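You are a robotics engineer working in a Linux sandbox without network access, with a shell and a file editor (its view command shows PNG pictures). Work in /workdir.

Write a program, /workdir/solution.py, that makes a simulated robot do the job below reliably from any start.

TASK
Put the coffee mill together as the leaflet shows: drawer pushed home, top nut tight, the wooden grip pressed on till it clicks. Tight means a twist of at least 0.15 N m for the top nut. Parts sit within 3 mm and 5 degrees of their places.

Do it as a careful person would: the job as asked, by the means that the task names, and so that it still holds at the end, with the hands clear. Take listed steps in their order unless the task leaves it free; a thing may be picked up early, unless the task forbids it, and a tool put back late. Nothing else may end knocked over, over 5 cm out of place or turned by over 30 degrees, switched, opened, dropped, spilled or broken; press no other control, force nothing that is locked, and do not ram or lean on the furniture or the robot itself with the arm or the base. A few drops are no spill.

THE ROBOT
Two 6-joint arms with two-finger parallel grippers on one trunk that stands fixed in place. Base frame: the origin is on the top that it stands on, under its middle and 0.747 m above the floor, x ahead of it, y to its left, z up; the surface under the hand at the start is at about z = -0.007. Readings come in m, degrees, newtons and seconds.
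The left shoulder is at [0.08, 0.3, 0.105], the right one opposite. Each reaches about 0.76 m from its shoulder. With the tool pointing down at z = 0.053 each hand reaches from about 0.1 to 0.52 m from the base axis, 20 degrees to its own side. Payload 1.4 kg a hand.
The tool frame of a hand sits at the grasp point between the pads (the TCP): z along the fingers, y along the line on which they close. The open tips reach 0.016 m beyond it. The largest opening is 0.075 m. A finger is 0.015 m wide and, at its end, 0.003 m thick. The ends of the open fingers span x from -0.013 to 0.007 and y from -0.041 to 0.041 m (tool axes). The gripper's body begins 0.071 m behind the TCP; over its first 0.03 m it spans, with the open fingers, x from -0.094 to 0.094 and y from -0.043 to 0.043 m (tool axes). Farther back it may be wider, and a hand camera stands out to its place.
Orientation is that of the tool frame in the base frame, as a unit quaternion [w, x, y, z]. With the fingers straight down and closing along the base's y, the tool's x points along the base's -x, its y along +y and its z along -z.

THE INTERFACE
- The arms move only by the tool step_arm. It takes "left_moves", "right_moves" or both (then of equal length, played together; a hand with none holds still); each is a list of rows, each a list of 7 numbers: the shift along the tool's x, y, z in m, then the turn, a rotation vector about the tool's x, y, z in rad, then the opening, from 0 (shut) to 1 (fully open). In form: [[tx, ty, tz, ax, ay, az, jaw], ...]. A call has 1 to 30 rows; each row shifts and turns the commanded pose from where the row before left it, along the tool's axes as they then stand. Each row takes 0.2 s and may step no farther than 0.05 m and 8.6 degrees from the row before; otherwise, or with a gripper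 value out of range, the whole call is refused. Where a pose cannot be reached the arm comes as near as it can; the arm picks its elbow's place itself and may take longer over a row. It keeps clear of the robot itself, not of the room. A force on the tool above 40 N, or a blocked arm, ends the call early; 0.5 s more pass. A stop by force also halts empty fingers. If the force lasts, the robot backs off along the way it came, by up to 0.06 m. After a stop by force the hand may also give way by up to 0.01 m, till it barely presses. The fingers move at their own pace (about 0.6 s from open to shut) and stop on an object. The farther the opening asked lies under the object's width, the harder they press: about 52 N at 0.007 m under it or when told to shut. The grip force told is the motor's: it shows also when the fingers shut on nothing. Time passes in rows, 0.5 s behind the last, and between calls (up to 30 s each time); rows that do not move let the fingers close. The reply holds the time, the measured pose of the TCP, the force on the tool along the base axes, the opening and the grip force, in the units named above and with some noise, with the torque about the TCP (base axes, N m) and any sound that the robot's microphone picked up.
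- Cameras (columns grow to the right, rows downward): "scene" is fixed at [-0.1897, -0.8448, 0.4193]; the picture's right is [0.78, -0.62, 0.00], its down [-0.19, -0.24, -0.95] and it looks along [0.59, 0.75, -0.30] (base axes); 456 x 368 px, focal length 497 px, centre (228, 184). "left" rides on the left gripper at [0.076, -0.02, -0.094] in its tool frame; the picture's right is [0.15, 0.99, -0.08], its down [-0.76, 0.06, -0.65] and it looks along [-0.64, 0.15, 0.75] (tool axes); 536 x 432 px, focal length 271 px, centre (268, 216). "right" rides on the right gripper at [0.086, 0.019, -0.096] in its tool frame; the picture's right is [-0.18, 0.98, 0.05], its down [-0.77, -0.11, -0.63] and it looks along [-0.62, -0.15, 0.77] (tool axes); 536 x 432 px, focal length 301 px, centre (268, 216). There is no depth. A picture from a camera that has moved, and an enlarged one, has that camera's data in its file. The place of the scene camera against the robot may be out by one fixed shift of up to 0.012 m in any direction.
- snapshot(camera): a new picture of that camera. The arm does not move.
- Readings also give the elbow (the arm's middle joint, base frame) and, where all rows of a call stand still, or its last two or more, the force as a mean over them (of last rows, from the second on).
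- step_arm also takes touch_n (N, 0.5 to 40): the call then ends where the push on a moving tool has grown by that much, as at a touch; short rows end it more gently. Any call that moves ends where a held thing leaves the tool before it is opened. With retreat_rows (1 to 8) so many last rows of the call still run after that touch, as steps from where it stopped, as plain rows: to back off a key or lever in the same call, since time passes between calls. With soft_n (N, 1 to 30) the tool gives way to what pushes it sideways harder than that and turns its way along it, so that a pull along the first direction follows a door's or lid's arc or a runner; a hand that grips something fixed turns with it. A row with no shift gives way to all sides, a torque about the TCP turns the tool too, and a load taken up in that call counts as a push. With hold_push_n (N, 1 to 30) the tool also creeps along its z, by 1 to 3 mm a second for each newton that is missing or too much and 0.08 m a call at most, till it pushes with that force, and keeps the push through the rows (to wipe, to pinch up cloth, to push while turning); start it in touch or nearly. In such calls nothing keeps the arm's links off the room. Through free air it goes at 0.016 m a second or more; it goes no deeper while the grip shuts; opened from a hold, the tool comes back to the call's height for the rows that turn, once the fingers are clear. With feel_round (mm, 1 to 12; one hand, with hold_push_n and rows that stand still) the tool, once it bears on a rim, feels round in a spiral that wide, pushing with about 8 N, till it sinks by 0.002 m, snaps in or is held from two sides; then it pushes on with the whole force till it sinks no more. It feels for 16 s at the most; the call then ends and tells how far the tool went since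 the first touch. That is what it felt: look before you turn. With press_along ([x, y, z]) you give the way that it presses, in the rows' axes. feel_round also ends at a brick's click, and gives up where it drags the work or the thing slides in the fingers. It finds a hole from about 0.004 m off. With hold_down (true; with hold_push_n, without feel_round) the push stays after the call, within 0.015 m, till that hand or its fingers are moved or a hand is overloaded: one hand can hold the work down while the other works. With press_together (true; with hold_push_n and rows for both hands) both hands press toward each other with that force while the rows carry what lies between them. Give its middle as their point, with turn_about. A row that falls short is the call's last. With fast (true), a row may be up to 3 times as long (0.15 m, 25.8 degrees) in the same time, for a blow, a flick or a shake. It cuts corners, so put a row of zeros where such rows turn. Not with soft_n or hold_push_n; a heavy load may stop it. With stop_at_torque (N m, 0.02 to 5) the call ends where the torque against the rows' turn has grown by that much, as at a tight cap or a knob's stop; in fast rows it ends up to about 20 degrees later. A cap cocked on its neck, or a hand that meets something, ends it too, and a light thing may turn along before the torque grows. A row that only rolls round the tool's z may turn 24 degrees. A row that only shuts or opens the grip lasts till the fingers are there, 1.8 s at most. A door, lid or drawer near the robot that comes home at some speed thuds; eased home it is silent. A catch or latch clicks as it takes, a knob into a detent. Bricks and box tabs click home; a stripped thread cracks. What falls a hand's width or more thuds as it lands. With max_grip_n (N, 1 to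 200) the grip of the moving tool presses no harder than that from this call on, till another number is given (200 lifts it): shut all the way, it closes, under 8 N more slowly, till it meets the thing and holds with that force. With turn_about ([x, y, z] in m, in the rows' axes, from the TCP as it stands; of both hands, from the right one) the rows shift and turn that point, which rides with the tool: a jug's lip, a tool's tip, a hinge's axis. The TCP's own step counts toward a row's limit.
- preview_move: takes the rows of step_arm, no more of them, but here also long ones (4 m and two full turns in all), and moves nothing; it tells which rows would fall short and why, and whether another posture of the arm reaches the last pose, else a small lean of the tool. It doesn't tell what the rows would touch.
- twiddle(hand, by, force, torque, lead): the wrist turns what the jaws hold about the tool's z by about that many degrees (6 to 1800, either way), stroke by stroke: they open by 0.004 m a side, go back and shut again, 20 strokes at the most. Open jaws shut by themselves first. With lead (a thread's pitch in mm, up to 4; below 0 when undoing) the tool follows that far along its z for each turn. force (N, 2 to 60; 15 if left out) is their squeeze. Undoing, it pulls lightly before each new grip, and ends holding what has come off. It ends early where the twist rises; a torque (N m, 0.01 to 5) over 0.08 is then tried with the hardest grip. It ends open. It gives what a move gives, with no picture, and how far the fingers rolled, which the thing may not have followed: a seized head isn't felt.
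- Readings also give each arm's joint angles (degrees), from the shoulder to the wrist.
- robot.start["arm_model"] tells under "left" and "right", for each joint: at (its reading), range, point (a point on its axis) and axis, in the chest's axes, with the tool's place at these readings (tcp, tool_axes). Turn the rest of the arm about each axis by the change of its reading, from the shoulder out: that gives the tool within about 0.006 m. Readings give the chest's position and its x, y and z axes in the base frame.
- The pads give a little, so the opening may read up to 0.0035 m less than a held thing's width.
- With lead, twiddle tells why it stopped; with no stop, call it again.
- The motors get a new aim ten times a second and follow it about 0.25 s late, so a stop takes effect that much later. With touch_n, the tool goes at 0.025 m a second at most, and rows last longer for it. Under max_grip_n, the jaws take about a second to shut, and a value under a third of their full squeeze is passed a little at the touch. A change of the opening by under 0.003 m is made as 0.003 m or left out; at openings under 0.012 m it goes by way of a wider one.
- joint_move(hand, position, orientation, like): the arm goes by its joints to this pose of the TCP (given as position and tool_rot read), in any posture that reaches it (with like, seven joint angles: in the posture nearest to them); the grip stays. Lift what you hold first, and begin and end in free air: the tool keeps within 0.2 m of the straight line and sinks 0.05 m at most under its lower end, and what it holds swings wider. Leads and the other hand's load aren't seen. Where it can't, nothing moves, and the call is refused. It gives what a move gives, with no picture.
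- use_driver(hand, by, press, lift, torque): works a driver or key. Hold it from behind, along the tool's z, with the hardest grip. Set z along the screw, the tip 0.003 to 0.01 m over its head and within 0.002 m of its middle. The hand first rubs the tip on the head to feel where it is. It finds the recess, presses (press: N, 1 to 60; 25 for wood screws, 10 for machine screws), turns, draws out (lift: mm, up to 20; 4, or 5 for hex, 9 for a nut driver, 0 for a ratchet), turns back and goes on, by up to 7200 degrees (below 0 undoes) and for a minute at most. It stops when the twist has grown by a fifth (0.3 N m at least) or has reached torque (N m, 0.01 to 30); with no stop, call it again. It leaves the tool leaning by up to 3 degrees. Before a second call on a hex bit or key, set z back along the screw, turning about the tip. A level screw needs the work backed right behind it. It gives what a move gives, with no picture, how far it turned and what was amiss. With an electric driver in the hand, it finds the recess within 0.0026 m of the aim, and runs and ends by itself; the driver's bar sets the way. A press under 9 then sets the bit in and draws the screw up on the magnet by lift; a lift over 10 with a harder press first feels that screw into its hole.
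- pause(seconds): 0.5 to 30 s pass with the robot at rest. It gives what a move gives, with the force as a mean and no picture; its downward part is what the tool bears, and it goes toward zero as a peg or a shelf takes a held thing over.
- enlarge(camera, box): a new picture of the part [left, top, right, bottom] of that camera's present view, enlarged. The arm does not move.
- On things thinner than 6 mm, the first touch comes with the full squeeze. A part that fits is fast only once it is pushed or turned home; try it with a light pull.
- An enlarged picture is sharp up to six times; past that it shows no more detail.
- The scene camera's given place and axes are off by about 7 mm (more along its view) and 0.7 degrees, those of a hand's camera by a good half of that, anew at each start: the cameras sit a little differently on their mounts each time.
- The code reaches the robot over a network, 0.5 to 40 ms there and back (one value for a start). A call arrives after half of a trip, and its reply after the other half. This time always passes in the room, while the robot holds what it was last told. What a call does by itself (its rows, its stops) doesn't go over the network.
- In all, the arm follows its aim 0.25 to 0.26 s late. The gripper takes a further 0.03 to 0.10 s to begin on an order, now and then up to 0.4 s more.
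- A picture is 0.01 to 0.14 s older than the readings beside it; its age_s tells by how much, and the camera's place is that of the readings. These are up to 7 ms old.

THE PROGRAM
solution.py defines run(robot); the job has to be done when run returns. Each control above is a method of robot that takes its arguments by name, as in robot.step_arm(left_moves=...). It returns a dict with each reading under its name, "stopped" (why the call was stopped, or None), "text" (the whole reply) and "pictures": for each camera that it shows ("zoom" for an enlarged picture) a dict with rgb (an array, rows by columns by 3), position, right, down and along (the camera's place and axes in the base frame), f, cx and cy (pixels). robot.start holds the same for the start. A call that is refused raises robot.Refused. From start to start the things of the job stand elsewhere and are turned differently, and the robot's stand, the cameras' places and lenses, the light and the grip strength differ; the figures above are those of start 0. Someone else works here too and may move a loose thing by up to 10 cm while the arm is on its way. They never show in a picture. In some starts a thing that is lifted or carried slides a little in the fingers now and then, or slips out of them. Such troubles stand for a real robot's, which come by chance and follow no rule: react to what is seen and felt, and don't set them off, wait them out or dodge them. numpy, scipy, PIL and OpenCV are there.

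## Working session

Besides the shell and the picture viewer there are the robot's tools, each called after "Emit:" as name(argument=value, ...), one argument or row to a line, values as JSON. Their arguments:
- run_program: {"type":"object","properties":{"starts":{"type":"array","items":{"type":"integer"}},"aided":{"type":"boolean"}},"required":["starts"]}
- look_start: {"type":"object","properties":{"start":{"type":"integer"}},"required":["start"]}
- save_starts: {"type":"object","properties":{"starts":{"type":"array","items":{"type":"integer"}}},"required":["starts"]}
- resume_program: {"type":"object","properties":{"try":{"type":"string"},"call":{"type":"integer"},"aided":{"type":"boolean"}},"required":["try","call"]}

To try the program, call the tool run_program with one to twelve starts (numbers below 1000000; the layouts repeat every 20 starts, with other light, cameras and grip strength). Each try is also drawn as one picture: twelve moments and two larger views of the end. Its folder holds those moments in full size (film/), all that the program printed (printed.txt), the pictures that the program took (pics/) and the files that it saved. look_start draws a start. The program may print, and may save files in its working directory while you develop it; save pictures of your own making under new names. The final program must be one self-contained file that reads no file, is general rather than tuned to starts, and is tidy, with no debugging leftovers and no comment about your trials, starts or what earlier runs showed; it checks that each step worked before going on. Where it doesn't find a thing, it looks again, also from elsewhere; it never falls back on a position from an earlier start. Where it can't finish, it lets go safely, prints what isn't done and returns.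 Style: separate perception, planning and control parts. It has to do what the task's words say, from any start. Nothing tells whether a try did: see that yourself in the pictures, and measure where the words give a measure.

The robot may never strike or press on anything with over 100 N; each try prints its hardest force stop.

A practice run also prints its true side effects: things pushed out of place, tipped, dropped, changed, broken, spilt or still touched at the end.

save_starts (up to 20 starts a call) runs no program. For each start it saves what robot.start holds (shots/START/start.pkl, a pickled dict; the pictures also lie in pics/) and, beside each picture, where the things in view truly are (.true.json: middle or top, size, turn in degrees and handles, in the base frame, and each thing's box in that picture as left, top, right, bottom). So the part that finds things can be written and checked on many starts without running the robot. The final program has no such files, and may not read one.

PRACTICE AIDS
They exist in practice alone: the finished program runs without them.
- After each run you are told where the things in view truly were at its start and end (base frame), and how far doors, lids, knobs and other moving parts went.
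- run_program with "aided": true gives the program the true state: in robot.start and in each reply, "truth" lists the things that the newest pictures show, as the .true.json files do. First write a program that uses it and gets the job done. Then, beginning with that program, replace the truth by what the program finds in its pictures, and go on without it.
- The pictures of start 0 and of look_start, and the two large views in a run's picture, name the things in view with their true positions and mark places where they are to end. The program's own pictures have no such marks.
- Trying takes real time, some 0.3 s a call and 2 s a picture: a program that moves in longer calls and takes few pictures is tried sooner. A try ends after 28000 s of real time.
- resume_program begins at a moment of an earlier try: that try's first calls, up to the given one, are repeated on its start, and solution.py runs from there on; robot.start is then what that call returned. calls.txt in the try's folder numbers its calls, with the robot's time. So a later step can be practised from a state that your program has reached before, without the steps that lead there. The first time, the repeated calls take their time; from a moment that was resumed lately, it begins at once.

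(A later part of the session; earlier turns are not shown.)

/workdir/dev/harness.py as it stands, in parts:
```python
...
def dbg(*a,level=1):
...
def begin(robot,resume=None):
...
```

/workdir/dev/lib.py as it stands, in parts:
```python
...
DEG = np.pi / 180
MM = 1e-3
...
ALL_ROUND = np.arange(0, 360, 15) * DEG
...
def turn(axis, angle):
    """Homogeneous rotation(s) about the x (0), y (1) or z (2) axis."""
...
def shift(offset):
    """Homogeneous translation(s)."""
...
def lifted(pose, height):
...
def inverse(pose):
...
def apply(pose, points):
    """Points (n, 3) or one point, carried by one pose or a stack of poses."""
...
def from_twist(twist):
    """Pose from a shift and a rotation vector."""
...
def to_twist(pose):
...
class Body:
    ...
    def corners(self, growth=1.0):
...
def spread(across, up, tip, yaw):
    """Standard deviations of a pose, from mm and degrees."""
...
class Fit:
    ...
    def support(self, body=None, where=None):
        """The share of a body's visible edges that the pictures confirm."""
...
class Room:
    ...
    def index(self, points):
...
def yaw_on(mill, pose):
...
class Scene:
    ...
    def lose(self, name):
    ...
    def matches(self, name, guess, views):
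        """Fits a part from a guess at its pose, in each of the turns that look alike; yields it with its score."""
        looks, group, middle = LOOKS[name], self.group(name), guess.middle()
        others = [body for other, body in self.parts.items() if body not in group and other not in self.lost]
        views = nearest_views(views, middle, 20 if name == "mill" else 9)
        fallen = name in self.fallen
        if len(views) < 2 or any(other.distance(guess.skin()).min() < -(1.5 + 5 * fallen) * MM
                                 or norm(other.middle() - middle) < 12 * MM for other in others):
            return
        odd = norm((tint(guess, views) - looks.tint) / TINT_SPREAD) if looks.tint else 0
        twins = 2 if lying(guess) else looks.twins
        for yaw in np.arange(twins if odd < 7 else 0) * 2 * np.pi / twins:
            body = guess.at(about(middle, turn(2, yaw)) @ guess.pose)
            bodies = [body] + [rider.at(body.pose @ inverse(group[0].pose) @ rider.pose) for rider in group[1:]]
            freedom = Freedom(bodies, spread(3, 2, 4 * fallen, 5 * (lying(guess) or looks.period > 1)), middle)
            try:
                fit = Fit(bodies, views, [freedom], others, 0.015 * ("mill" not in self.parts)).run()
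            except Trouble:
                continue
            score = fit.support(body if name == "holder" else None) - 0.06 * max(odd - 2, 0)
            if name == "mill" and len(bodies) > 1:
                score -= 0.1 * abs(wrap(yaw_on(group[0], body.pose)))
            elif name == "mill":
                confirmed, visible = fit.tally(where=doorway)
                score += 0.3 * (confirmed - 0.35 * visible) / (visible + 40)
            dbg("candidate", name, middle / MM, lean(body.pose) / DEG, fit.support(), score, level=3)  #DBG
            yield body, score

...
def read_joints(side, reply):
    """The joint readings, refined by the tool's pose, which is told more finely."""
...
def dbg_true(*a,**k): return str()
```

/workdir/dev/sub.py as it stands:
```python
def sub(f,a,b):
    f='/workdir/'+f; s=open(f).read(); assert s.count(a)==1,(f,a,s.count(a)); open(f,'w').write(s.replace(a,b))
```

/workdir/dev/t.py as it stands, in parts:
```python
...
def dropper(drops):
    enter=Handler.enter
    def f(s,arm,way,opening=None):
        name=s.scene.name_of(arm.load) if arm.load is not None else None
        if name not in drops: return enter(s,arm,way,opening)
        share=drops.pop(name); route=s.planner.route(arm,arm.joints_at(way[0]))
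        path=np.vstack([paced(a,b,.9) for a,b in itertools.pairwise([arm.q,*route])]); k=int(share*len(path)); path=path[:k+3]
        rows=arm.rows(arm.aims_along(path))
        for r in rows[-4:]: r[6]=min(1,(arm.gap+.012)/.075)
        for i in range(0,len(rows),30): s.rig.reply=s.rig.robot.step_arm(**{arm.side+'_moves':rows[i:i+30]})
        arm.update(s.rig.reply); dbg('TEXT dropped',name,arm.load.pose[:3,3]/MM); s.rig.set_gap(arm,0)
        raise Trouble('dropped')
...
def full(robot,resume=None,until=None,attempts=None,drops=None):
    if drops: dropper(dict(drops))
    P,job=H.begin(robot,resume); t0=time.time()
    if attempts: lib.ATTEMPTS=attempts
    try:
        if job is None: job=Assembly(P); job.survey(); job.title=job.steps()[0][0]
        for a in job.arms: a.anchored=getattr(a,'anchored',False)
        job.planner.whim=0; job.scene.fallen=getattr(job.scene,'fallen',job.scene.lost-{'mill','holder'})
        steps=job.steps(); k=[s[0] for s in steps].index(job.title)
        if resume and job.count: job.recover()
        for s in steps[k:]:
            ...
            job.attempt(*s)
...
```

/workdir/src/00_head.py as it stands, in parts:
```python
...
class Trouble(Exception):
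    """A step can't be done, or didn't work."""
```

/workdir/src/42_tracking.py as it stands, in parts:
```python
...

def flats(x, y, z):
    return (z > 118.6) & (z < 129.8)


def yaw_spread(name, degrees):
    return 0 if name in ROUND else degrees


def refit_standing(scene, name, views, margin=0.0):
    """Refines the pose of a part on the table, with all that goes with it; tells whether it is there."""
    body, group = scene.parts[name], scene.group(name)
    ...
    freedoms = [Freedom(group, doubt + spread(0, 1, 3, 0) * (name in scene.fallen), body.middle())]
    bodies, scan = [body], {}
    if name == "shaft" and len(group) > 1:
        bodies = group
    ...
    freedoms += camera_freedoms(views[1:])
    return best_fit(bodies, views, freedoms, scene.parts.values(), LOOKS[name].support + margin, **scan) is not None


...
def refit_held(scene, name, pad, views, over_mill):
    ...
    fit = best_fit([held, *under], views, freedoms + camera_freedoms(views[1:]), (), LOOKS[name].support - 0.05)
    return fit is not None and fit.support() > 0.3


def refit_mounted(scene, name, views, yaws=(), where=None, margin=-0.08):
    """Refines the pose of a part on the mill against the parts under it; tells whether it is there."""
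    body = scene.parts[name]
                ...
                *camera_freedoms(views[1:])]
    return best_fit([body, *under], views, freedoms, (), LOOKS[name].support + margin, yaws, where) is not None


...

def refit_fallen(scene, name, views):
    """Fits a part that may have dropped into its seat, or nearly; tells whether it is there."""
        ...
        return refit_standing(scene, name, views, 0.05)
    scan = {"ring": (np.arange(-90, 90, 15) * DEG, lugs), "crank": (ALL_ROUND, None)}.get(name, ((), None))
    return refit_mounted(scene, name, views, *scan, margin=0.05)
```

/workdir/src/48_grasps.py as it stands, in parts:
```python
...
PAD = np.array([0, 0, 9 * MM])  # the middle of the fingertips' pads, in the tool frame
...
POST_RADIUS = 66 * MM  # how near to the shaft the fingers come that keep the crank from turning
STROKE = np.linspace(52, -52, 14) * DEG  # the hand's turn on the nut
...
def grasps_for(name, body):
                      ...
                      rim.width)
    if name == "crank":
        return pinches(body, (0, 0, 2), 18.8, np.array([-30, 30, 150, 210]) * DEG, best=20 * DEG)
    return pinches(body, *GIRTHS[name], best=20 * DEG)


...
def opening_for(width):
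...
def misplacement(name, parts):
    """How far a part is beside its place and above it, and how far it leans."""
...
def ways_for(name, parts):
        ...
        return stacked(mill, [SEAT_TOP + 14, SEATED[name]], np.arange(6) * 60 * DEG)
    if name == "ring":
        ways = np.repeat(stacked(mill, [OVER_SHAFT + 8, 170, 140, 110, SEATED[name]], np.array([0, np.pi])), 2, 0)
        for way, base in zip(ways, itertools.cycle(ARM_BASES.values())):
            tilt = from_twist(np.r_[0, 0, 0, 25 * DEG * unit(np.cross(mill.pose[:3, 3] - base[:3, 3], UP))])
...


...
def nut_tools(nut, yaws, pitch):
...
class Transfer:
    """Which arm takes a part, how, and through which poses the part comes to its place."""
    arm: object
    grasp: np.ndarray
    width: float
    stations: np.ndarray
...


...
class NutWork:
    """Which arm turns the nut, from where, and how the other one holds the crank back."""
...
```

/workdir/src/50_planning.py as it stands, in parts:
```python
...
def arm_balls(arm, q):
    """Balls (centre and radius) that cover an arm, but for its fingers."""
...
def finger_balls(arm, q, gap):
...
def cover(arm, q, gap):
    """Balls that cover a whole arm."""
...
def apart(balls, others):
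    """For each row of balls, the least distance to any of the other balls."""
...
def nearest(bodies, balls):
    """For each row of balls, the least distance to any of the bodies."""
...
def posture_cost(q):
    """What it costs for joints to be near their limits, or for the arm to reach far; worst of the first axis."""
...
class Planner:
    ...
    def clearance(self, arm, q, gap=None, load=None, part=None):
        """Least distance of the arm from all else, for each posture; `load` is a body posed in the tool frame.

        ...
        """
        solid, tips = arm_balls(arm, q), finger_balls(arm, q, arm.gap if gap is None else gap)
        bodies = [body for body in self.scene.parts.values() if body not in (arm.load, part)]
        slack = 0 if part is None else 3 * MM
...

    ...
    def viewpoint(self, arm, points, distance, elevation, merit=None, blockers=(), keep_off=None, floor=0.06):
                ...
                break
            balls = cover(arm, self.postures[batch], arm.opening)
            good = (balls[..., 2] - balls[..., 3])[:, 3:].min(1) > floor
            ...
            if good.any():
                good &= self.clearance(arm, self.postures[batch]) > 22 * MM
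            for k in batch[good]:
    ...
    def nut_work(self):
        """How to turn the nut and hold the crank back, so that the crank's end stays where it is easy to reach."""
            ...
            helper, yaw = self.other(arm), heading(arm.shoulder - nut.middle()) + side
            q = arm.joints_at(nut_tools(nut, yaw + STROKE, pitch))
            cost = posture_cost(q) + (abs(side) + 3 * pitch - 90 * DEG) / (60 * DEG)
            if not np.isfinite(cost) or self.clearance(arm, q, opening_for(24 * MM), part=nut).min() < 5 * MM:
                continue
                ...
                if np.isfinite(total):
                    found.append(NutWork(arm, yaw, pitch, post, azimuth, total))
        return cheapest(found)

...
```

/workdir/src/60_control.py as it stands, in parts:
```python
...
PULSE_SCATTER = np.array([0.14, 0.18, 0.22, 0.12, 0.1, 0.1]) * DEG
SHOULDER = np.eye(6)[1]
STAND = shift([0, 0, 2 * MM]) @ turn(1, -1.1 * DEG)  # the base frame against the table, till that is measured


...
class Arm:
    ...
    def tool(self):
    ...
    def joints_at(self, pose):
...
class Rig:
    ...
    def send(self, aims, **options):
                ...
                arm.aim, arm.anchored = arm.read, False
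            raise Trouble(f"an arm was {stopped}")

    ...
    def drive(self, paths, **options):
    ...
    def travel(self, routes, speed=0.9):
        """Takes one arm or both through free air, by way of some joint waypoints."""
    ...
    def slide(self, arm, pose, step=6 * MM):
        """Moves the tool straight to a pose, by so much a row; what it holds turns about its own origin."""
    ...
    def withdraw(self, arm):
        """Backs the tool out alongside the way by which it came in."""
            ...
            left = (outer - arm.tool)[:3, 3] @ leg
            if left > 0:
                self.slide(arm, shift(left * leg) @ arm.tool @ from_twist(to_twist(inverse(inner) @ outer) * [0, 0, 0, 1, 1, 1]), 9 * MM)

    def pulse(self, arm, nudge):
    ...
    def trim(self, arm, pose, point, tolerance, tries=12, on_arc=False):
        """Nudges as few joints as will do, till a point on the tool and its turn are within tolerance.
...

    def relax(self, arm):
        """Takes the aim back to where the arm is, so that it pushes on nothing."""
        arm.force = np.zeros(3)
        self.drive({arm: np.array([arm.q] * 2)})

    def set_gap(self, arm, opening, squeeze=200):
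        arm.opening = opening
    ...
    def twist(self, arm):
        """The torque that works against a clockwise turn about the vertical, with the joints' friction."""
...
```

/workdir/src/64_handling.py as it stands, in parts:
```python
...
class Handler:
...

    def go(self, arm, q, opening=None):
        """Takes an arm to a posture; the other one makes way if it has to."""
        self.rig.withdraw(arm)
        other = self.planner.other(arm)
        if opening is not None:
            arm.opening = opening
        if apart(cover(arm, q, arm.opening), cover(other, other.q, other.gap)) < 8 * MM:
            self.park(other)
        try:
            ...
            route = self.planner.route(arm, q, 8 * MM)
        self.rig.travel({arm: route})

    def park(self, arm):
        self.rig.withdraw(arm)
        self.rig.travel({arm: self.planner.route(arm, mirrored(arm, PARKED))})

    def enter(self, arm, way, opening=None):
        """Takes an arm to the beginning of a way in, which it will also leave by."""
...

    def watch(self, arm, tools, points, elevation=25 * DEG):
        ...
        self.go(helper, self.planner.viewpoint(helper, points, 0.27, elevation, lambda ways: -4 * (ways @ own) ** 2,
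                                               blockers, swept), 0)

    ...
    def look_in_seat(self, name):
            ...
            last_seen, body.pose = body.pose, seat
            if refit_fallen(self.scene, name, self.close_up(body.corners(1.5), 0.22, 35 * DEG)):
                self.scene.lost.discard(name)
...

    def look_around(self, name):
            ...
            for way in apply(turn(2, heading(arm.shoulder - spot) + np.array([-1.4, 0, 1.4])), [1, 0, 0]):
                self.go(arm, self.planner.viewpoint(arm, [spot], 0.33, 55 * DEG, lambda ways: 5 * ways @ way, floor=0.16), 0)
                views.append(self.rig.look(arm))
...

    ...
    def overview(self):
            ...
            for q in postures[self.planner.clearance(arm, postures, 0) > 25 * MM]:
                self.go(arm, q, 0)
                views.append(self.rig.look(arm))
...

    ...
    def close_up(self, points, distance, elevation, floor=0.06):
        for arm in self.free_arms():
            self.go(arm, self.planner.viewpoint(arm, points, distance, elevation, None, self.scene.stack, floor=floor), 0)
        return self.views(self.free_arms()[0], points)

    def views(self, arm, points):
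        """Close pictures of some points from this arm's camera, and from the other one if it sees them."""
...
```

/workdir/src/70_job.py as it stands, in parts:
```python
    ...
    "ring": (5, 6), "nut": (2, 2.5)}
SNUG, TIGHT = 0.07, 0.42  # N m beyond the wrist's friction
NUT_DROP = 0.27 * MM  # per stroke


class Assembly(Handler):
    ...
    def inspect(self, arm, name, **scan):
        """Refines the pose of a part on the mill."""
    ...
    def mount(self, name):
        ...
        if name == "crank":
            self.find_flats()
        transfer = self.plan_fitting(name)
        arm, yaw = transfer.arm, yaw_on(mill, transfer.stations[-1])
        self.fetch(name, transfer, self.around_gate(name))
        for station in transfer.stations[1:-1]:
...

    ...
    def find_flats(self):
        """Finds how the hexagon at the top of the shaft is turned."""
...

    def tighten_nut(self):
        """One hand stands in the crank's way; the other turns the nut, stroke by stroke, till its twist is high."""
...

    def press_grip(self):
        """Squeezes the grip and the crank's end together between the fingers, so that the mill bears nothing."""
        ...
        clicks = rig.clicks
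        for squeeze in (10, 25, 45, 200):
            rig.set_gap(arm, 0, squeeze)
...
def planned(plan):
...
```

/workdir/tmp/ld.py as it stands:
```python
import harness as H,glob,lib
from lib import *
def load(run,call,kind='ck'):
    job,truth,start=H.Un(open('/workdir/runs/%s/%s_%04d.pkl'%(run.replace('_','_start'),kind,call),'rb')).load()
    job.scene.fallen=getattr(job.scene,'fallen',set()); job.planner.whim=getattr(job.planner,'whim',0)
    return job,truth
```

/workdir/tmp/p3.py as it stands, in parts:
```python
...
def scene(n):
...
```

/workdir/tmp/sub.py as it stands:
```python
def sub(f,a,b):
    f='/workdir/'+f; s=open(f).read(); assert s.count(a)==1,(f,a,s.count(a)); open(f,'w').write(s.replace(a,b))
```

```bash
cd /workdir && cat > tmp/e.py <<'EOF'
from sub import sub
sub('src/00_head.py','''    """A step can't be done, or didn't work."""
''','''    """A step can't be done, or didn't work."""


class Slip(Trouble):
    """What the fingers held hasn't followed them."""
''')
f='src/60_control.py'
sub(f,'''            raise Trouble(f"an arm was {stopped}")''','''            raise (Slip if "held thing" in stopped else Trouble)(f"an arm was {stopped}")''')
sub(f,'''            if left > 0:
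                self.slide(arm, shift(left * leg) @ arm.tool @ from_twist(to_twist(inverse(inner) @ outer) * [0, 0, 0, 1, 1, 1]), 9 * MM)
''','''            askew = to_twist(inverse(inner) @ arm.tool)
            goal = outer @ from_twist(askew * 25 * DEG / max(norm(askew[3:]), 25 * DEG))
            goal[:3, 3] = arm.tool[:3, 3] + left * leg
            if left > 0:
                self.slide(arm, goal, 9 * MM)
''')
f='src/50_planning.py'
sub(f,'''        solid, tips = arm_balls(arm, q), finger_balls(arm, q, arm.gap if gap is None else gap)
''','''        if gap is None:
            gap = arm.opening if arm.load is None else arm.gap
        solid, tips = arm_balls(arm, q), finger_balls(arm, q, gap)
''')
sub(f,'''            balls = cover(arm, self.postures[batch], arm.opening)''','''            balls = cover(arm, self.postures[batch], 0)''')
sub(f,'''self.clearance(arm, self.postures[batch]) > 22 * MM''','''self.clearance(arm, self.postures[batch], 0) > 22 * MM''')
sub(f,'''            q = arm.joints_at(nut_tools(nut, yaw + STROKE, pitch))
            cost = posture_cost(q) + (abs(side) + 3 * pitch - 90 * DEG) / (60 * DEG)
''','''            way = lifted(nut_tools(nut, yaw, pitch), np.array([28 * MM, 0]))
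            q = arm.joints_at(np.concatenate([way, nut_tools(nut, yaw + STROKE, pitch)]))
            cost = posture_cost(q) + (abs(side) + 3 * pitch - 90 * DEG) / (60 * DEG)
''')
sub(f,"NutWork(arm, yaw, pitch, post, azimuth, total)","NutWork(arm, way, yaw, pitch, post, azimuth, total)")
sub('src/48_grasps.py','''    arm: object
    yaw: float''','''    arm: object
    way: np.ndarray
    yaw: float''')
f='src/64_handling.py'
sub(f,'''    def go(self, arm, q, opening=None):
        """Takes an arm to a posture; the other one makes way if it has to."""
        self.rig.withdraw(arm)
        other = self.planner.other(arm)
        if opening is not None:
            arm.opening = opening
        if apart(cover(arm, q, arm.opening), cover(other, other.q, other.gap)) < 8 * MM:
''','''    def leave(self, arm):
        """Backs an arm out into free air. Empty fingers then shut as it sets off, unless something is between them."""
        self.rig.withdraw(arm)
        if arm.load is None and nearest(self.parts.values(), finger_balls(arm, arm.q, 0)) > 2 * MM:
            arm.opening = 0

    def go(self, arm, q, opening=0):
        """Takes an arm to a posture, and there opens its empty fingers; the other arm makes way if it has to."""
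        self.leave(arm)
        other = self.planner.other(arm)
        if apart(cover(arm, q, opening), cover(other, other.q, other.gap)) < 8 * MM:
''')
sub(f,'''        self.rig.travel({arm: route})

    def park(self, arm):
        self.rig.withdraw(arm)
''','''        self.rig.travel({arm: route})
        if arm.load is None and opening != arm.opening:
            self.rig.set_gap(arm, opening)

    def park(self, arm):
        self.leave(arm)
''')
sub(f,"def enter(self, arm, way, opening=None):","def enter(self, arm, way, opening=0):")
sub(f,"blockers, swept), 0)","blockers, swept))")
sub(f,"floor=0.16), 0)","floor=0.16))")
sub(f,"self.go(arm, q, 0)","self.go(arm, q)")
sub(f,"floor=floor), 0)","floor=floor))")
sub(f,"self.close_up(body.corners(1.5), 0.22, 35 * DEG)","self.close_up(all_round(body), 0.24, 35 * DEG)")
f='src/42_tracking.py'
sub(f,'''def yaw_spread(''','''def crank_end(x, y, z):
    return x > 30


def all_round(body):
    """Points around the room that a body takes up as it turns about its axis."""
    return apply(body.pose @ turn(2, ALL_ROUND[::3]) @ inverse(body.pose), body.corners(1.2)).reshape(-1, 3)


def yaw_spread(''')
sub(f,'''    return fit is not None and fit.support() > 0.3
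''','''    if fit is not None and over_mill and name == "grip":
        return fit.support(scene.parts["crank"], crank_end) > 0.3
    return fit is not None and fit.support() > 0.3
''')
sub(f,'''    """Refines the pose of a part on the mill against the parts under it; tells whether it is there."""''','''    """Refines the pose of a part on the mill against the parts under it; returns the fit if it is there."""''')
sub(f,"LOOKS[name].support + margin, yaws, where) is not None","LOOKS[name].support + margin, yaws, where)")
sub(f,'''def refit_fallen(''','''def refit_crank(scene, views):
    """Finds which way the crank on the mill points; tells whether it is there."""
    fit = refit_mounted(scene, "crank", views, ALL_ROUND, crank_end)
    return fit is not None and fit.support(scene.parts["crank"], crank_end) > 0.4


def refit_fallen(''')
sub(f,'''    scan = {"ring": (np.arange(-90, 90, 15) * DEG, lugs), "crank": (ALL_ROUND, None)}.get(name, ((), None))
    return refit_mounted(scene, name, views, *scan, margin=0.05)
''','''    if name == "crank":
        return refit_crank(scene, views)
    return refit_mounted(scene, name, views, **lug_scan(name), margin=0.05)
''')
sub(f,'''    bodies, scan = [body], {}
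''','''    bodies = [body]
''')
sub(f,'''    if name == "ring":
        scan = {"yaws": np.arange(-90, 90, 15) * DEG, "where": lugs}
''','')
sub(f,"LOOKS[name].support + margin, **scan) is not None","LOOKS[name].support + margin, **lug_scan(name))")
sub(f,"with all that goes with it; tells whether it is there.","with all that goes with it; returns the fit if it is there.")
sub(f,'''def flats(''','''def lug_scan(name):
    return {"yaws": np.arange(-90, 90, 15) * DEG, "where": lugs} if name == "ring" else {}


def flats(''')
f='src/70_job.py'
s=open(f).read()
a=s.index('    def tighten_nut(self):'); b=s.index('    def press_grip(self):')
s=s[:a]+'''    def find_crank(self):
        if not refit_crank(self.scene, self.close_up(all_round(self.parts["crank"]), 0.24, 35 * DEG)):
            raise self.scene.lose("crank")
        dbg("crank", yaw_on(self.parts["mill"], self.parts["crank"].pose) / DEG, dbg_true("crank"))  #DBG

    def tighten_nut(self):
        """One hand stands in the crank's way; the other turns the nut, stroke by stroke, till its twist is high."""
        self.mount("nut")
        self.find_crank()
        rig, nut, work = self.rig, self.parts["nut"], planned(self.planner.nut_work())
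        arm, helper = work.arm, self.planner.other(work.arm)
        self.enter(helper, work.post)
        rig.slide(helper, work.post[1])
        self.enter(arm, work.way, opening_for(NUT_WIDTH))
        self.inspect(arm, "nut")
        rig.slide(arm, nut_tools(nut, work.yaw, work.pitch))
        friction, twists = self.stroke(work, 0), [0] * 6
        while min(twists[-2:]) < TIGHT and min(twists[-6:]) < TIGHT_ENOUGH:
            if len(twists) > 50:
                raise Trouble("the nut doesn't get tight")
            firm = twists[-1] > SNUG or misplacement("nut", self.parts)[1] < 1.2 * MM - NUT_TRAVEL
            twists.append(self.stroke(work, FULL_SQUEEZE if firm else 15, friction))
            if twists[-1] < TIGHT_ENOUGH:
                nut.pose = lifted(nut.pose, -NUT_DROP)
            if len(twists) == 8:
                refit_crank(self.scene, self.views(arm, all_round(self.parts["crank"])))
            if len(twists) % 4 == 0 or firm:
                refit_mounted(self.scene, "nut", self.views(arm, nut.corners(1.6)))
            dbg("stroke", len(twists) - 6, twists[-1], np.array(misplacement("nut", self.parts)) / [MM, MM, DEG], dbg_true("nut"), friction)  #DBG
        self.find_crank()
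        self.inspect(arm, "nut")
        dbg("placed", "nut", np.array(misplacement("nut", self.parts)) / [MM, MM, DEG], dbg_true("nut"))  #DBG
        if misplacement("nut", self.parts)[1] > 2.5 * MM - NUT_TRAVEL:
            raise Trouble("the nut is stuck before it is down")

    def stroke(self, work, squeeze, friction=0.0):
        """Turns the hand back, grips the nut, turns it and lets go; returns the twist beyond the wrist's friction.

        A light grip slips before the mill is dragged round, and with no grip it is the friction itself that is felt.
        """
        rig, arm, helper, nut = self.rig, work.arm, self.planner.other(work.arm), self.parts["nut"]
        tools = nut_tools(nut, work.yaw + STROKE, work.pitch)
        path = arm.joints_at(tools)
        rig.drive({arm: path[norm(path - arm.q, axis=1).argmin()::-1]})
        if squeeze:
            rig.trim(arm, tools[0], apply(tools[0], PAD), spread(1.2, 1.2, 1.5, 3), tries=6)
            rig.set_gap(arm, 0, squeeze)
            if abs(arm.gap - NUT_WIDTH * nut.scale) > 2.5 * MM:
                raise Trouble("the fingers missed the nut")
        twists = []
        with contextlib.suppress(Slip):
            for leg in np.linspace(path[:-1], path[1:], 4, axis=1) if squeeze == FULL_SQUEEZE else [path]:
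                rig.drive({arm: np.vstack([leg[1:], leg[[-1, -1, -1]]]), helper: helper.joints_at(work.post[[1, 1]])})
                twists.append(rig.twist(arm) - friction)
                if squeeze == FULL_SQUEEZE: dbg("hard", len(twists), twists[-1], rig.twist(helper), arm.gap / MM, dbg_true("nut"), dbg_true("crank"))  #DBG
                if twists[-1] > TIGHT:
                    break
                helper.force = max(twists[-1], 0) / POST_RADIUS * apply(turn(2, work.azimuth), [0, 1, 0])
                arm.force = -helper.force  # between them the hands bear the twist, so that the mill isn't shoved
        rig.relax(arm, helper)
        rig.set_gap(arm, opening_for(NUT_WIDTH))
        return max(twists, default=2 * SNUG)

'''+s[b:]
open(f,'w').write(s)
sub(f,'''SNUG, TIGHT = 0.07, 0.42  # N m beyond the wrist's friction
NUT_DROP = 0.27 * MM  # per stroke
''','''SNUG, TIGHT = 0.06, 0.42  # N m
TIGHT_ENOUGH = 0.26  # N m; where the fingers slip on the nut, stroke after stroke, before it feels tight
NUT_WIDTH, NUT_TRAVEL, NUT_DROP = 23 * MM, 7 * MM, 0.27 * MM  # the drop is that of one stroke
''')
sub(f,'''            self.find_flats()
''','''            self.find_flats()
        if name == "grip":
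            self.find_crank()
''')
sub(f,"for squeeze in (10, 25, 45, 200):","for squeeze in (10, 25, 45, FULL_SQUEEZE):")
f='src/60_control.py'
sub(f,'''    def relax(self, arm):
        """Takes the aim back to where the arm is, so that it pushes on nothing."""
        arm.force = np.zeros(3)
        self.drive({arm: np.array([arm.q] * 2)})

    def set_gap(self, arm, opening, squeeze=200):''','''    def relax(self, *arms):
        """Takes the aims back to where the arms are, so that they push on nothing."""
        for arm in arms:
            arm.force = np.zeros(3)
        self.drive({arm: np.array([arm.q] * 2) for arm in arms})

    def set_gap(self, arm, opening, squeeze=FULL_SQUEEZE):''')
sub(f,'''SHOULDER = np.eye(6)[1]
''','''SHOULDER = np.eye(6)[1]
FULL_SQUEEZE = 200  # N, more than the fingers have
''')
sub('dev/t.py','def f(s,arm,way,opening=None)','def f(s,arm,way,opening=0)')
sub('sm',"elif k=='stroke':","elif k=='crank': out.append('crank %.0f'%((float(w[3])-float(w[w.index('yaw')+1])+180)%360-180) if 'yaw' in w else '')\n        elif k=='stroke':")
EOF
./py tmp/e.py && python3 build.py && cat > tmp/a.py <<'EOF'
from ld import *
for r,c in (('043_117',532),('043_116',750),('043_114',710),('043_113',569)):
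    job,tr=load(r,c); w=job.planner.nut_work(); print(r,w and (w.arm.side,w.cost,w.pitch/DEG,(w.arm.joints_at(w.way)/DEG).round()))
EOF
./py tmp/a.py; ls runs/043_start11[3678]/ck* | tr '\n' ' ' | sed 's/runs.043_start//g; s/.pkl//g'; grep -h "MARK tighten" runs/043_start11?/log.txt | awk '$1<600'
```

```text
043_117 ('right', np.float64(1.2469173341751), np.float64(36.0), array([[51.,  6., 75., 64., -1., -0.],
       [51.,  4., 85., 57., -1., -0.]]))
043_116 ('left', np.float64(0.6997379397347571), np.float64(36.0), array([[-59.,   5.,  79.,  61.,   1.,   0.],
       [-59.,   3.,  87.,  54.,   1.,   0.]]))
043_114 ('left', np.float64(0.6053750112294489), np.float64(36.0), array([[-50.,  -2.,  85.,  61.,   1.,   0.],
       [-50.,  -4.,  94.,  54.,   1.,   0.]]))
043_113 ('left', np.float64(1.0346494245445579), np.float64(36.0), array([[-50.,   5.,  79.,  61.,   1.,   0.],
       [-50.,   3.,  88.,  54.,   1.,   0.]]))
113/ck_0072 113/ck_0167 113/ck_0185 113/ck_0222 113/ck_0268 113/ck_0313 113/ck_0367 113/ck_0412 113/ck_0459 113/ck_0476 113/ck_0505 113/ck_0569 113/ck_0611 113/ck_0776 113/ck_0779 113/ck_0813 113/ck_0991 113/ck_1059 113/ck_1087 113/ck_1089 116/ck_0072 116/ck_0221 116/ck_0238 116/ck_0285 116/ck_0342 116/ck_0386 116/ck_0430 116/ck_0467 116/ck_0516 116/ck_0561 116/ck_0750 116/ck_0795 116/ck_0839 116/ck_0999 116/ck_1045 116/ck_1091 117/ck_0072 117/ck_0204 117/ck_0221 117/ck_0254 117/ck_0298 117/ck_0346 117/ck_0394 117/ck_0438 117/ck_0484 117/ck_0527 117/ck_0532 117/ck_0538 117/ck_0544 117/ck_0640 117/ck_0646 117/ck_0652 118/ck_0072 118/ck_0164 118/ck_0181 118/ck_0220 118/ck_0293 118/ck_0341 118/ck_0379 118/ck_0422 118/ck_0465 118/ck_0507 118/ck_0718 118/ck_0763 118/ck_0820 118/ck_0911 118/ck_0967 118/ck_1039 118/ck_1190 505 612s MARK tighten the nut
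569 739s MARK tighten the nut
563 752s MARK tighten the nut
597 765s MARK tighten the nut
561 719s MARK tighten the nut
527 666s MARK tighten the nut
532 683s MARK tighten the nut
538 698s MARK tighten the nut
544 714s MARK tighten the nut
507 644s MARK tighten the nut
```

```bash
cd /workdir && cat > tmp/e.py <<'EOF'
from sub import sub
sub('dev/t.py','''    P,job=H.begin(robot,resume); t0''','''    if isinstance(resume,list):
        from ld import load
        def off(r):
            j=load(*r)[0]; return sum(norm(a.read-read_joints(a.side,robot.start)) for a in j.arms)
        resume=min(resume,key=off)
    P,job=H.begin(robot,resume); t0''')
EOF
./py tmp/e.py; cp tmp/ld.py dev/ld.py; ./st "resume=[('043_start113',505),('043_start116',561),('043_start117',527),('043_start118',507)],attempts=4"; sed -n '505,506p' runs/043_start113/calls.txt
```

```text
505 611.7 s enlarge
506 613.0 s step_arm
```

Emit:
resume_program(
  try="043_start116",
  call=561,
  aided=true,
)

```text
start 116: the program crashed; ended at 719 s after 0 calls; force stops 0; side effects: none; picture: runs/044_start116/film.png
truly, at the start (base frame, m): mill body middle [0.365, 0.199, 0.047], turned 83.0 degrees; mill drawer middle [0.188, 0.179, 0.013], turned 0.0 degrees; ring burr middle [0.328, 0.019, 0.006], turned -151.0 degrees; copper hopper middle [0.211, 0.361, 0.026], turned -69.0 degrees; hopper lid middle [0.369, 0.324, 0.007], turned -161.0 degrees; thrust collar middle [0.382, -0.123, 0.001], turned -64.0 degrees; crank middle [0.351, -0.225, 0.009], turned 172.0 degrees; top nut middle [0.204, 0.082, 0.005], turned -16.0 degrees; scrap tray middle [0.451, -0.458, 0.014], turned -125.0 degrees; tube cap middle [0.389, 0.495, 0.004], turned -80.0 degrees; tube cap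 middle [0.308, 0.493, 0.004], turned -102.0 degrees; leaflet middle [0.575, 0.068, 0.119], turned -86.0 degrees; tube cap middle [0.414, 0.605, 0.004], turned -134.0 degrees; water filter middle [0.282, -0.687, 0.094], turned -30.0 degrees
truly, at the end (base frame, m): mill body middle [0.253, -0.043, 0.047], turned 164.0 degrees; burr shaft middle [0.252, -0.042, 0.126], turned -104.0 degrees; copper hopper middle [0.253, -0.042, 0.117], turned -70.0 degrees; hopper lid middle [0.253, -0.042, 0.153], turned -132.0 degrees; thrust collar middle [0.253, -0.042, 0.17], turned -4.0 degrees; crank middle [0.212, -0.053, 0.186], turned -164.0 degrees; top nut middle [0.252, -0.042, 0.201], turned 59.0 degrees; burr holder middle [0.408, 0.033, 0.008], turned -80.0 degrees; leaflet middle [0.575, 0.068, 0.119], turned -86.0 degrees; scrap tray middle [0.451, -0.458, 0.014], turned -125.0 degrees
Traceback (most recent call last):
  File "solution.py", line 3, in run
    def run(robot): full(robot,resume=[('043_start113',505),('043_start116',561),('043_start117',527),('043_start118',507)],attempts=4)
                    ~~~~^^^^^^^^^^^^^^^^^^^^^^^^^^^^^^^^^^^^^^^^^^^^^^^^^^^^^^^^^^^^^^^^^^^^^^^^^^^^^^^^^^^^^^^^^^^^^^^^^^^^^^^^^^^^^^^
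  File "/workdir/dev/t.py", line 24, in full
    resume=min(resume,key=off)
  File "/workdir/dev/t.py", line 23, in off
    j=load(*r)[0]; return sum(norm(a.read-read_joints(a.side,robot.start)) for a in j.arms)
      ~~~~^^^^
  File "/workdir/dev/ld.py", line 4, in load
    job,truth,start=H.Un(open('/workdir/runs/%s/%s_%04d.pkl'%(run.replace('_','_start'),kind,call),'rb')).load()
                         ~~~~^^^^^^^^^^^^^^^^^^^^^^^^^^^^^^^^^^^^^^^^^^^^^^^^^^^^^^^^^^^^^^^^^^^^^^^^^^^
FileNotFoundError: [Errno 2] No such file or directory: '/workdir/runs/043_startstart113/ck_0505.pkl'
```

```bash
cd /workdir && sed -i "s/run.replace('_','_start')/run.replace('_start','_').replace('_','_start')/" dev/ld.py && rm tmp/ld.py
```

```text
(no output)
```

Emit:
resume_program(
  try="043_start116",
  call=561,
  aided=true,
)

```text
start 116: the program ran to its end; ended at 1611 s after 489 calls; force stops 0; side effects: none; picture: runs/045_start116/film.png
truly, at the start (base frame, m): mill body middle [0.365, 0.199, 0.047], turned 83.0 degrees; mill drawer middle [0.188, 0.179, 0.013], turned 0.0 degrees; ring burr middle [0.328, 0.019, 0.006], turned -151.0 degrees; copper hopper middle [0.211, 0.361, 0.026], turned -69.0 degrees; hopper lid middle [0.369, 0.324, 0.007], turned -161.0 degrees; thrust collar middle [0.382, -0.123, 0.001], turned -64.0 degrees; crank middle [0.351, -0.225, 0.009], turned 172.0 degrees; top nut middle [0.204, 0.082, 0.005], turned -16.0 degrees; scrap tray middle [0.451, -0.458, 0.014], turned -125.0 degrees; tube cap middle [0.389, 0.495, 0.004], turned -80.0 degrees; tube cap middle [0.308, 0.493, 0.004], turned -102.0 degrees; leaflet middle [0.575, 0.068, 0.119], turned -86.0 degrees; tube cap middle [0.414, 0.605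, 0.004], turned -134.0 degrees; water filter middle [0.282, -0.687, 0.094], turned -30.0 degrees
truly, at the end (base frame, m): mill body middle [0.253, -0.043, 0.047], turned 164.0 degrees; mill drawer middle [0.257, -0.03, 0.025], turned 164.0 degrees; burr shaft middle [0.253, -0.041, 0.126], turned 144.0 degrees; copper hopper middle [0.253, -0.041, 0.117], turned -73.0 degrees; hopper lid middle [0.253, -0.041, 0.153], turned -135.0 degrees; thrust collar middle [0.253, -0.04, 0.17], turned -9.0 degrees; crank middle [0.246, 0.001, 0.188], turned 101.0 degrees; top nut middle [0.253, -0.039, 0.196], turned 53.0 degrees; crank grip middle [0.238, 0.042, 0.2], turned -171.0 degrees; tube cap middle [0.308, 0.493, 0.004], turned -102.0 degrees; tube cap middle [0.389, 0.495, 0.004], turned -80.0 degrees; scrap tray middle [0.451, -0.458, 0.014], turned -125.0 degrees; burr holder middle [0.408, 0.033, 0.008], turned -80.0 degrees; tube cap middle [0.414, 0.605, 0.004], turned -134.0 degrees; centring cap middle [0.33, -0.725, 0.143], turned -30.0 degrees; filter housing middle [0.33, -0.725, 0.097], turned -30.0 degrees
DONE
1050 calls 2152s
```

```bash
cd /workdir && ./sm 045; cat > tmp/h.py <<'EOF'
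import sys,re,glob
for d in sorted(glob.glob('/workdir/runs/%s*'%sys.argv[1])):
  print(d[-12:],end='')
  for l in open(d+'/log.txt'):
    w=l.split()
    if w[2]=='hard':
        y=re.findall(r'yaw (-?\d+)',l)
        print('\n' if w[3]=='1' else '','%d/%d'%(100*float(w[4]),(int(y[1])-int(y[0]))%360),end='')
  print()
EOF
python3 tmp/h.py 045
```

```text
045_start116 crank -1 
 strokes 4 6 |h3 h4 h6 h5 h9 h6 h9 h5 h8 h6 h12 h6 h5 12 |h7 h8 h7 h9 h10 h8 h10 h9 h7 h9 h8 h6 h8 10 |h9 h6 h3 h6 h8 h4 h4 h10 h5 h10 h9 h7 h8 10 |h6 h7 h6 h5 h10 h4 h9 h8 h5 h6 h8 h8 h5 10 |h4 h6 h6 h3 h9 h5 h9 h9 h7 h6 h3 h7 h5 9 |h4 h5 h9 h7 h3 h8 h10 h10 h8 h7 h8 h2 h6 10 |h4 h10 h9 h7 h3 h5 h5 h5 h7 h9 h7 h5 h3 10 |h6 h8 h7 h5 h7 h8 h6 h7 h9 h5 h5 h3 h4 9 |h7 h9 h2 h4 h7 h8 h6 h9 h8 h10 h6 h7 h5 10 |h5 h8 h6 h6 h5 h6 h9 h6 h8 h6 h9 h10 h7 10 |h8 h7 h2 h8 h5 h11 h8 h4 h8 h7 h12 h5 h6 12 |h3 h9 h7 h4 h6 h10 h6 h3 h5 h7 h6 h6 h7 10 |h5 h7 h6 h6 h9 h8 h9 h9 h10 h11 h8 h5 h8 11 |h5 h7 h6 h3 h5 h8 h4 h9 h11 h9 h6 h7 h7 11 |h5 h5 h7 h2 h8 h6 h6 h7 h10 h11 h7 h8 h6 11 |h5 h11 h9 h8 h7 h7 h7 h8 h2 h2 h7 h7 h1 11 |h8 h7 h7 h5 h5 h10 h11 h9 h7 h8 h11 h10 h10 11 |h7 h10 h15 h14 h17 h11 h17 h14 h15 h16 h21 h18 h19 21 |h19 h22 h25 h28 h28 h29 h32 h31 h35 h37 h33 h37 h37 37 |h13 h39 h42 42 |h34 h46 46 crank 1 P(1.3 -5.6 1.3) crank 1 
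 985 gripR 0.0 s-0.3 P(0.3 -0.3 1.4) q10:50.6 {heard: snap} q25:43.4 o-2
 low 978:crank 0.45
045_start116
 3/251 4/259 6/267 5/276 9/284 6/293 9/301 5/310 8/317 6/326 12/334 6/344 5/352
 7/355 8/4 7/13 9/20 10/29 8/37 10/45 9/53 7/61 9/68 8/76 6/84 8/92
 9/98 6/107 3/115 6/123 8/131 4/139 4/147 10/155 5/163 10/171 9/179 7/187 8/195
 6/200 7/209 6/217 5/225 10/233 4/241 9/249 8/257 5/265 6/273 8/281 8/289 5/297
 4/303 6/312 6/320 3/328 9/336 5/344 9/352 9/1 7/8 6/17 3/25 7/33 5/40
 4/46 5/56 9/63 7/72 3/80 8/87 10/95 10/104 8/112 7/120 8/128 2/136 6/144
 4/148 10/157 9/165 7/173 3/181 5/188 5/196 5/204 7/212 9/220 7/229 5/237 3/244
 6/249 8/257 7/265 5/274 7/282 8/290 6/298 7/306 9/314 5/322 5/330 3/338 4/346
 7/351 9/0 2/8 4/16 7/24 8/32 6/39 9/47 8/56 10/64 6/71 7/80 5/87
 5/94 8/102 6/111 6/118 5/127 6/134 9/142 6/151 8/158 6/166 9/174 10/182 7/190
 8/196 7/205 2/213 8/221 5/229 11/237 8/245 4/253 8/261 7/269 12/277 5/285 6/293
 3/298 9/306 7/317 4/323 6/331 10/339 6/347 3/355 5/3 7/10 6/18 6/26 7/34
 5/39 7/47 6/55 6/63 9/71 8/79 9/87 9/95 10/103 11/111 8/119 5/127 8/135
 5/141 7/149 6/157 3/165 5/172 8/181 4/189 9/197 11/205 9/213 6/221 7/229 7/237
 5/243 5/251 7/259 2/267 8/275 6/283 6/291 7/299 10/307 11/315 7/323 8/331 6/339
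 5/347 11/355 9/3 8/11 7/20 7/28 7/36 8/43 2/51 2/59 7/67 7/75 1/83
 8/91 7/99 7/107 5/114 5/122 10/130 11/138 9/146 7/154 8/162 11/169 10/177 10/185
 7/191 10/200 15/208 14/216 17/224 11/231 17/240 14/247 15/255 16/263 21/271 18/279 19/287
 19/291 22/300 25/308 28/316 28/325 28/331 32/340 31/348 35/355 37/2 33/12 37/19 37/26
 13/26 39/28 42/37
 34/37 46/48
```

```bash
cd /workdir && grep " hard " runs/045_start116/log.txt | awk 'NR>215 && NR%2==0 || NR%26==0 || NR>245' | sed -E 's/TRUE//g; s/  */ /g; s/ [0-9]+s hard//' | cut -c1-170; grep " stroke " runs/045_start116/log.txt | sed -n '1,3p;$p' | cut -c1-150; grep -h "placed nut" runs/04[35]*/log.txt | cut -c1-150
```

```text
627 13 0.08 0.00 22.70 nut c=[ 0.8 -1.9 205. ] yaw -152 tilt 1 z [195. 214.] crank c=[ 21.5 -37.6 191. ] yaw -60 tilt 7 z [170. 211.]
665 13 0.05 -0.01 22.50 nut c=[ -0.1 -2.2 204. ] yaw 3 tilt 1 z [195. 214.] crank c=[ 20.5 -37.9 190. ] yaw -60 tilt 8 z [170. 211.]
703 13 0.06 0.00 22.70 nut c=[ -0.4 -1.2 204. ] yaw 157 tilt 1 z [194. 213.] crank c=[ 20.2 -36.9 192. ] yaw -59 tilt 5 z [173. 210.]
741 13 0.04 -0.02 23.00 nut c=[ -2.6 -0.8 203. ] yaw -44 tilt 1 z [194. 213.] crank c=[ 20. -36. 193.] yaw -58 tilt 3 z [176. 209.]
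779 13 0.07 0.07 23.00 nut c=[ -2.6 -0.8 203. ] yaw 112 tilt 1 z [193. 212.] crank c=[ 19.7 -35. 194. ] yaw -58 tilt 1 z [180. 208.]
817 13 0.07 0.02 22.70 nut c=[ -1.4 -1.5 202. ] yaw -92 tilt 1 z [193. 212.] crank c=[ 20. -36. 194.] yaw -58 tilt 1 z [179. 208.]
855 13 0.07 -0.02 22.50 nut c=[ -2.6 -0.8 202. ] yaw 65 tilt 1 z [192. 211.] crank c=[ 19.7 -35. 194. ] yaw -58 tilt 1 z [180. 208.]
893 13 0.01 0.03 22.70 nut c=[ -2.3 -1.8 201. ] yaw -141 tilt 1 z [192. 211.] crank c=[ 20. -36. 194.] yaw -58 tilt 1 z [179. 209.]
908 8 0.09 -0.01 22.80 nut c=[ -2.3 -1.8 201. ] yaw 156 tilt 2 z [191. 211.] crank c=[ 19. -36.2 194. ] yaw -58 tilt 1 z [179. 208.]
910 10 0.08 -0.07 22.80 nut c=[ -2.3 -1.8 201. ] yaw 140 tilt 2 z [191. 210.] crank c=[ 19. -36.2 194. ] yaw -58 tilt 1 z [180. 208.]
912 12 0.10 -0.02 22.70 nut c=[ -2.3 -1.8 201. ] yaw 125 tilt 1 z [191. 210.] crank c=[ 19. -36.2 194. ] yaw -58 tilt 1 z [180. 208.]
920 1 0.07 -0.05 23.00 nut c=[ -2.3 -1.8 201. ] yaw 110 tilt 1 z [191. 210.] crank c=[ 19. -36.2 194. ] yaw -59 tilt 1 z [179. 208.]
922 3 0.15 -0.05 23.00 nut c=[ -2.3 -1.8 201. ] yaw 94 tilt 1 z [191. 210.] crank c=[ 19. -36.2 194. ] yaw -58 tilt 1 z [180. 208.]
924 5 0.17 -0.01 23.00 nut c=[ -2.3 -1.8 201. ] yaw 78 tilt 1 z [191. 210.] crank c=[ 19. -36.2 194. ] yaw -58 tilt 1 z [180. 208.]
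926 7 0.17 -0.04 23.00 nut c=[ -2.3 -1.8 201. ] yaw 62 tilt 1 z [191. 210.] crank c=[ 19. -36.2 194. ] yaw -58 tilt 1 z [180. 208.]
928 9 0.15 0.02 23.00 nut c=[ -2.3 -1.8 201. ] yaw 47 tilt 1 z [191. 210.] crank c=[ 19. -36.2 194. ] yaw -58 tilt 1 z [180. 208.]
930 11 0.21 -0.02 23.00 nut c=[ -2.3 -1.8 201. ] yaw 31 tilt 1 z [191. 210.] crank c=[ 19. -36.2 194. ] yaw -58 tilt 1 z [180. 208.]
932 13 0.19 0.01 23.00 nut c=[ -2.3 -1.8 201. ] yaw 15 tilt 1 z [191. 210.] crank c=[ 19. -36.2 194. ] yaw -58 tilt 1 z [180. 208.]
940 2 0.22 0.06 22.50 nut c=[ -2.3 -1.8 201. ] yaw 1 tilt 1 z [191. 210.] crank c=[ 19. -36.2 194. ] yaw -59 tilt 1 z [180. 208.]
942 4 0.28 -0.04 22.50 nut c=[ -2.3 -1.8 201. ] yaw -15 tilt 1 z [191. 210.] crank c=[ 19. -36.2 194. ] yaw -59 tilt 1 z [179. 208.]
944 6 0.29 0.00 22.50 nut c=[ -2.3 -1.8 201. ] yaw -30 tilt 1 z [191. 210.] crank c=[ 19. -36.2 194. ] yaw -59 tilt 1 z [179. 208.]
946 8 0.31 0.01 22.50 nut c=[ -2.3 -1.8 201. ] yaw -46 tilt 1 z [191. 210.] crank c=[ 19. -36.2 194. ] yaw -58 tilt 1 z [179. 208.]
948 10 0.37 0.06 22.50 nut c=[ -2.3 -1.8 201. ] yaw -61 tilt 1 z [191. 210.] crank c=[ 19. -36.2 194. ] yaw -59 tilt 1 z [180. 208.]
950 12 0.37 -0.03 22.50 nut c=[ -2.3 -1.8 201. ] yaw -77 tilt 1 z [191. 210.] crank c=[ 19. -36.2 194. ] yaw -58 tilt 1 z [180. 208.]
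951 13 0.37 0.04 22.50 nut c=[ -2.3 -1.8 201. ] yaw -85 tilt 1 z [191. 210.] crank c=[ 19. -36.2 194. ] yaw -59 tilt 1 z [180. 208.]
958 1 0.13 -0.04 22.70 nut c=[ -2.3 -1.8 201. ] yaw -86 tilt 1 z [191. 210.] crank c=[ 19. -36.2 194. ] yaw -60 tilt 1 z [180. 208.]
959 2 0.39 -0.04 22.50 nut c=[ -0.4 -1.2 201. ] yaw -89 tilt 0 z [191. 210.] crank c=[ 19. -36.2 194. ] yaw -61 tilt 0 z [180. 208.]
960 3 0.42 0.07 22.50 nut c=[ -1.4 -1.5 201. ] yaw -97 tilt 1 z [191. 210.] crank c=[ 19. -36.2 194. ] yaw -60 tilt 1 z [180. 208.]
967 1 0.34 -0.10 22.80 nut c=[ 0.8 -1.9 201. ] yaw -102 tilt 1 z [191. 210.] crank c=[ 18.6 -38.4 193. ] yaw -65 tilt 1 z [179. 208.]
968 2 0.46 0.06 22.80 nut c=[ -0.4 -1.2 201. ] yaw -110 tilt 1 z [191. 210.] crank c=[ 19.3 -37.2 194. ] yaw -62 tilt 1 z [179. 208.]
582 775s stroke 1 0.04 [ 1.1 -1.6  0.3] TRUE nut c=[  2.7  -1.4 206. ] yaw 154 tilt 1 z [196. 215.] 0.04
592 787s stroke 2 0.06 [ 0.7 -1.2  1.5] TRUE nut c=[  3.   -2.3 205. ] yaw 54 tilt 1 z [196. 215.] 0.04
611 840s stroke 3 0.12 [ 0.6 -1.6  2. ] TRUE nut c=[  2.1  -2.6 205. ] yaw -49 tilt 1 z [196. 215.] 0.04
972 1425s stroke 23 0.46 [ 3.5 -6.9  0.4] TRUE nut c=[ -0.1  -2.2 201. ] yaw -110 tilt 1 z [191. 210.] 0.04
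505 612s placed nut [ 2.  -1.2  1. ] TRUE nut c=[  0.4  -0.4 203.5] yaw 104 tilt 1 z [194. 212.]
563 752s placed nut [ 1.3 -2.   1.1] TRUE nut c=[ -1.6  -2.3 202. ] yaw 157 tilt 1 z [193. 211.]
597 765s placed nut [ 1.1 -0.4  0.4] TRUE nut c=[ -1.5  -0.7 206. ] yaw 145 tilt 1 z [197. 216.]
561 719s placed nut [ 2.  -1.1  1. ] TRUE nut c=[  1.2   0.3 206. ] yaw -105 tilt 1 z [196. 215.]
527 666s placed nut [ 0.9 -0.8  1.7] TRUE nut c=[  1.3  -0.9 207.5] yaw 134 tilt 0 z [199. 218.]
507 644s placed nut [ 0.4 -1.3  1.8] TRUE nut c=[ -0.5   0.1 200. ] yaw 167 tilt 0 z [191. 209.]
980 1439s placed nut [ 1.3 -5.6  1.3] TRUE nut c=[ -0.1  -2.2 201. ] yaw -110 tilt 1 z [191. 210.]
```

```bash
cd /workdir && grep -il "crack" runs/*/printed.txt runs/*/log.txt 2>/dev/null; for r in 025 026 027 028 029 030; do echo "== $r"; cat runs/${r}_*/printed.txt | cut -c1-260 | tail -n 12; done | cut -c1-200 | head -70
```

```text
== 025
== 026
== 027
== 028
== 029
== 030
```

```bash
cd /workdir && for r in 024 025 026 027 028 029; do echo "== $r $(cat runs/${r}_*/log.txt | awk '{print $3}' | sort | uniq -c | sort -rn | head -8 | tr '\n' ' ' | tr -s ' ')"; done
```

```text
== 024  37 l 16 trim 10 torque 6 pulse 5 TRUE 1 MARK 
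== 025  78 trim 70 l 54 pulse 10 torque 10 TRUE 2 r 1 learn 1 MARK 
== 026  127 l 59 trim 30 pulse 20 torque 20 TRUE 11 MARK 
== 027  14 l 10 torque 3 trim 2 MARK 1 pulse 
== 028  34 l 15 torque 9 trim 3 MARK 2 pulse 
== 029  40 trim 35 l 22 pulse 7 fit 6 torque 4 MARK 3 learn 3 check 
```

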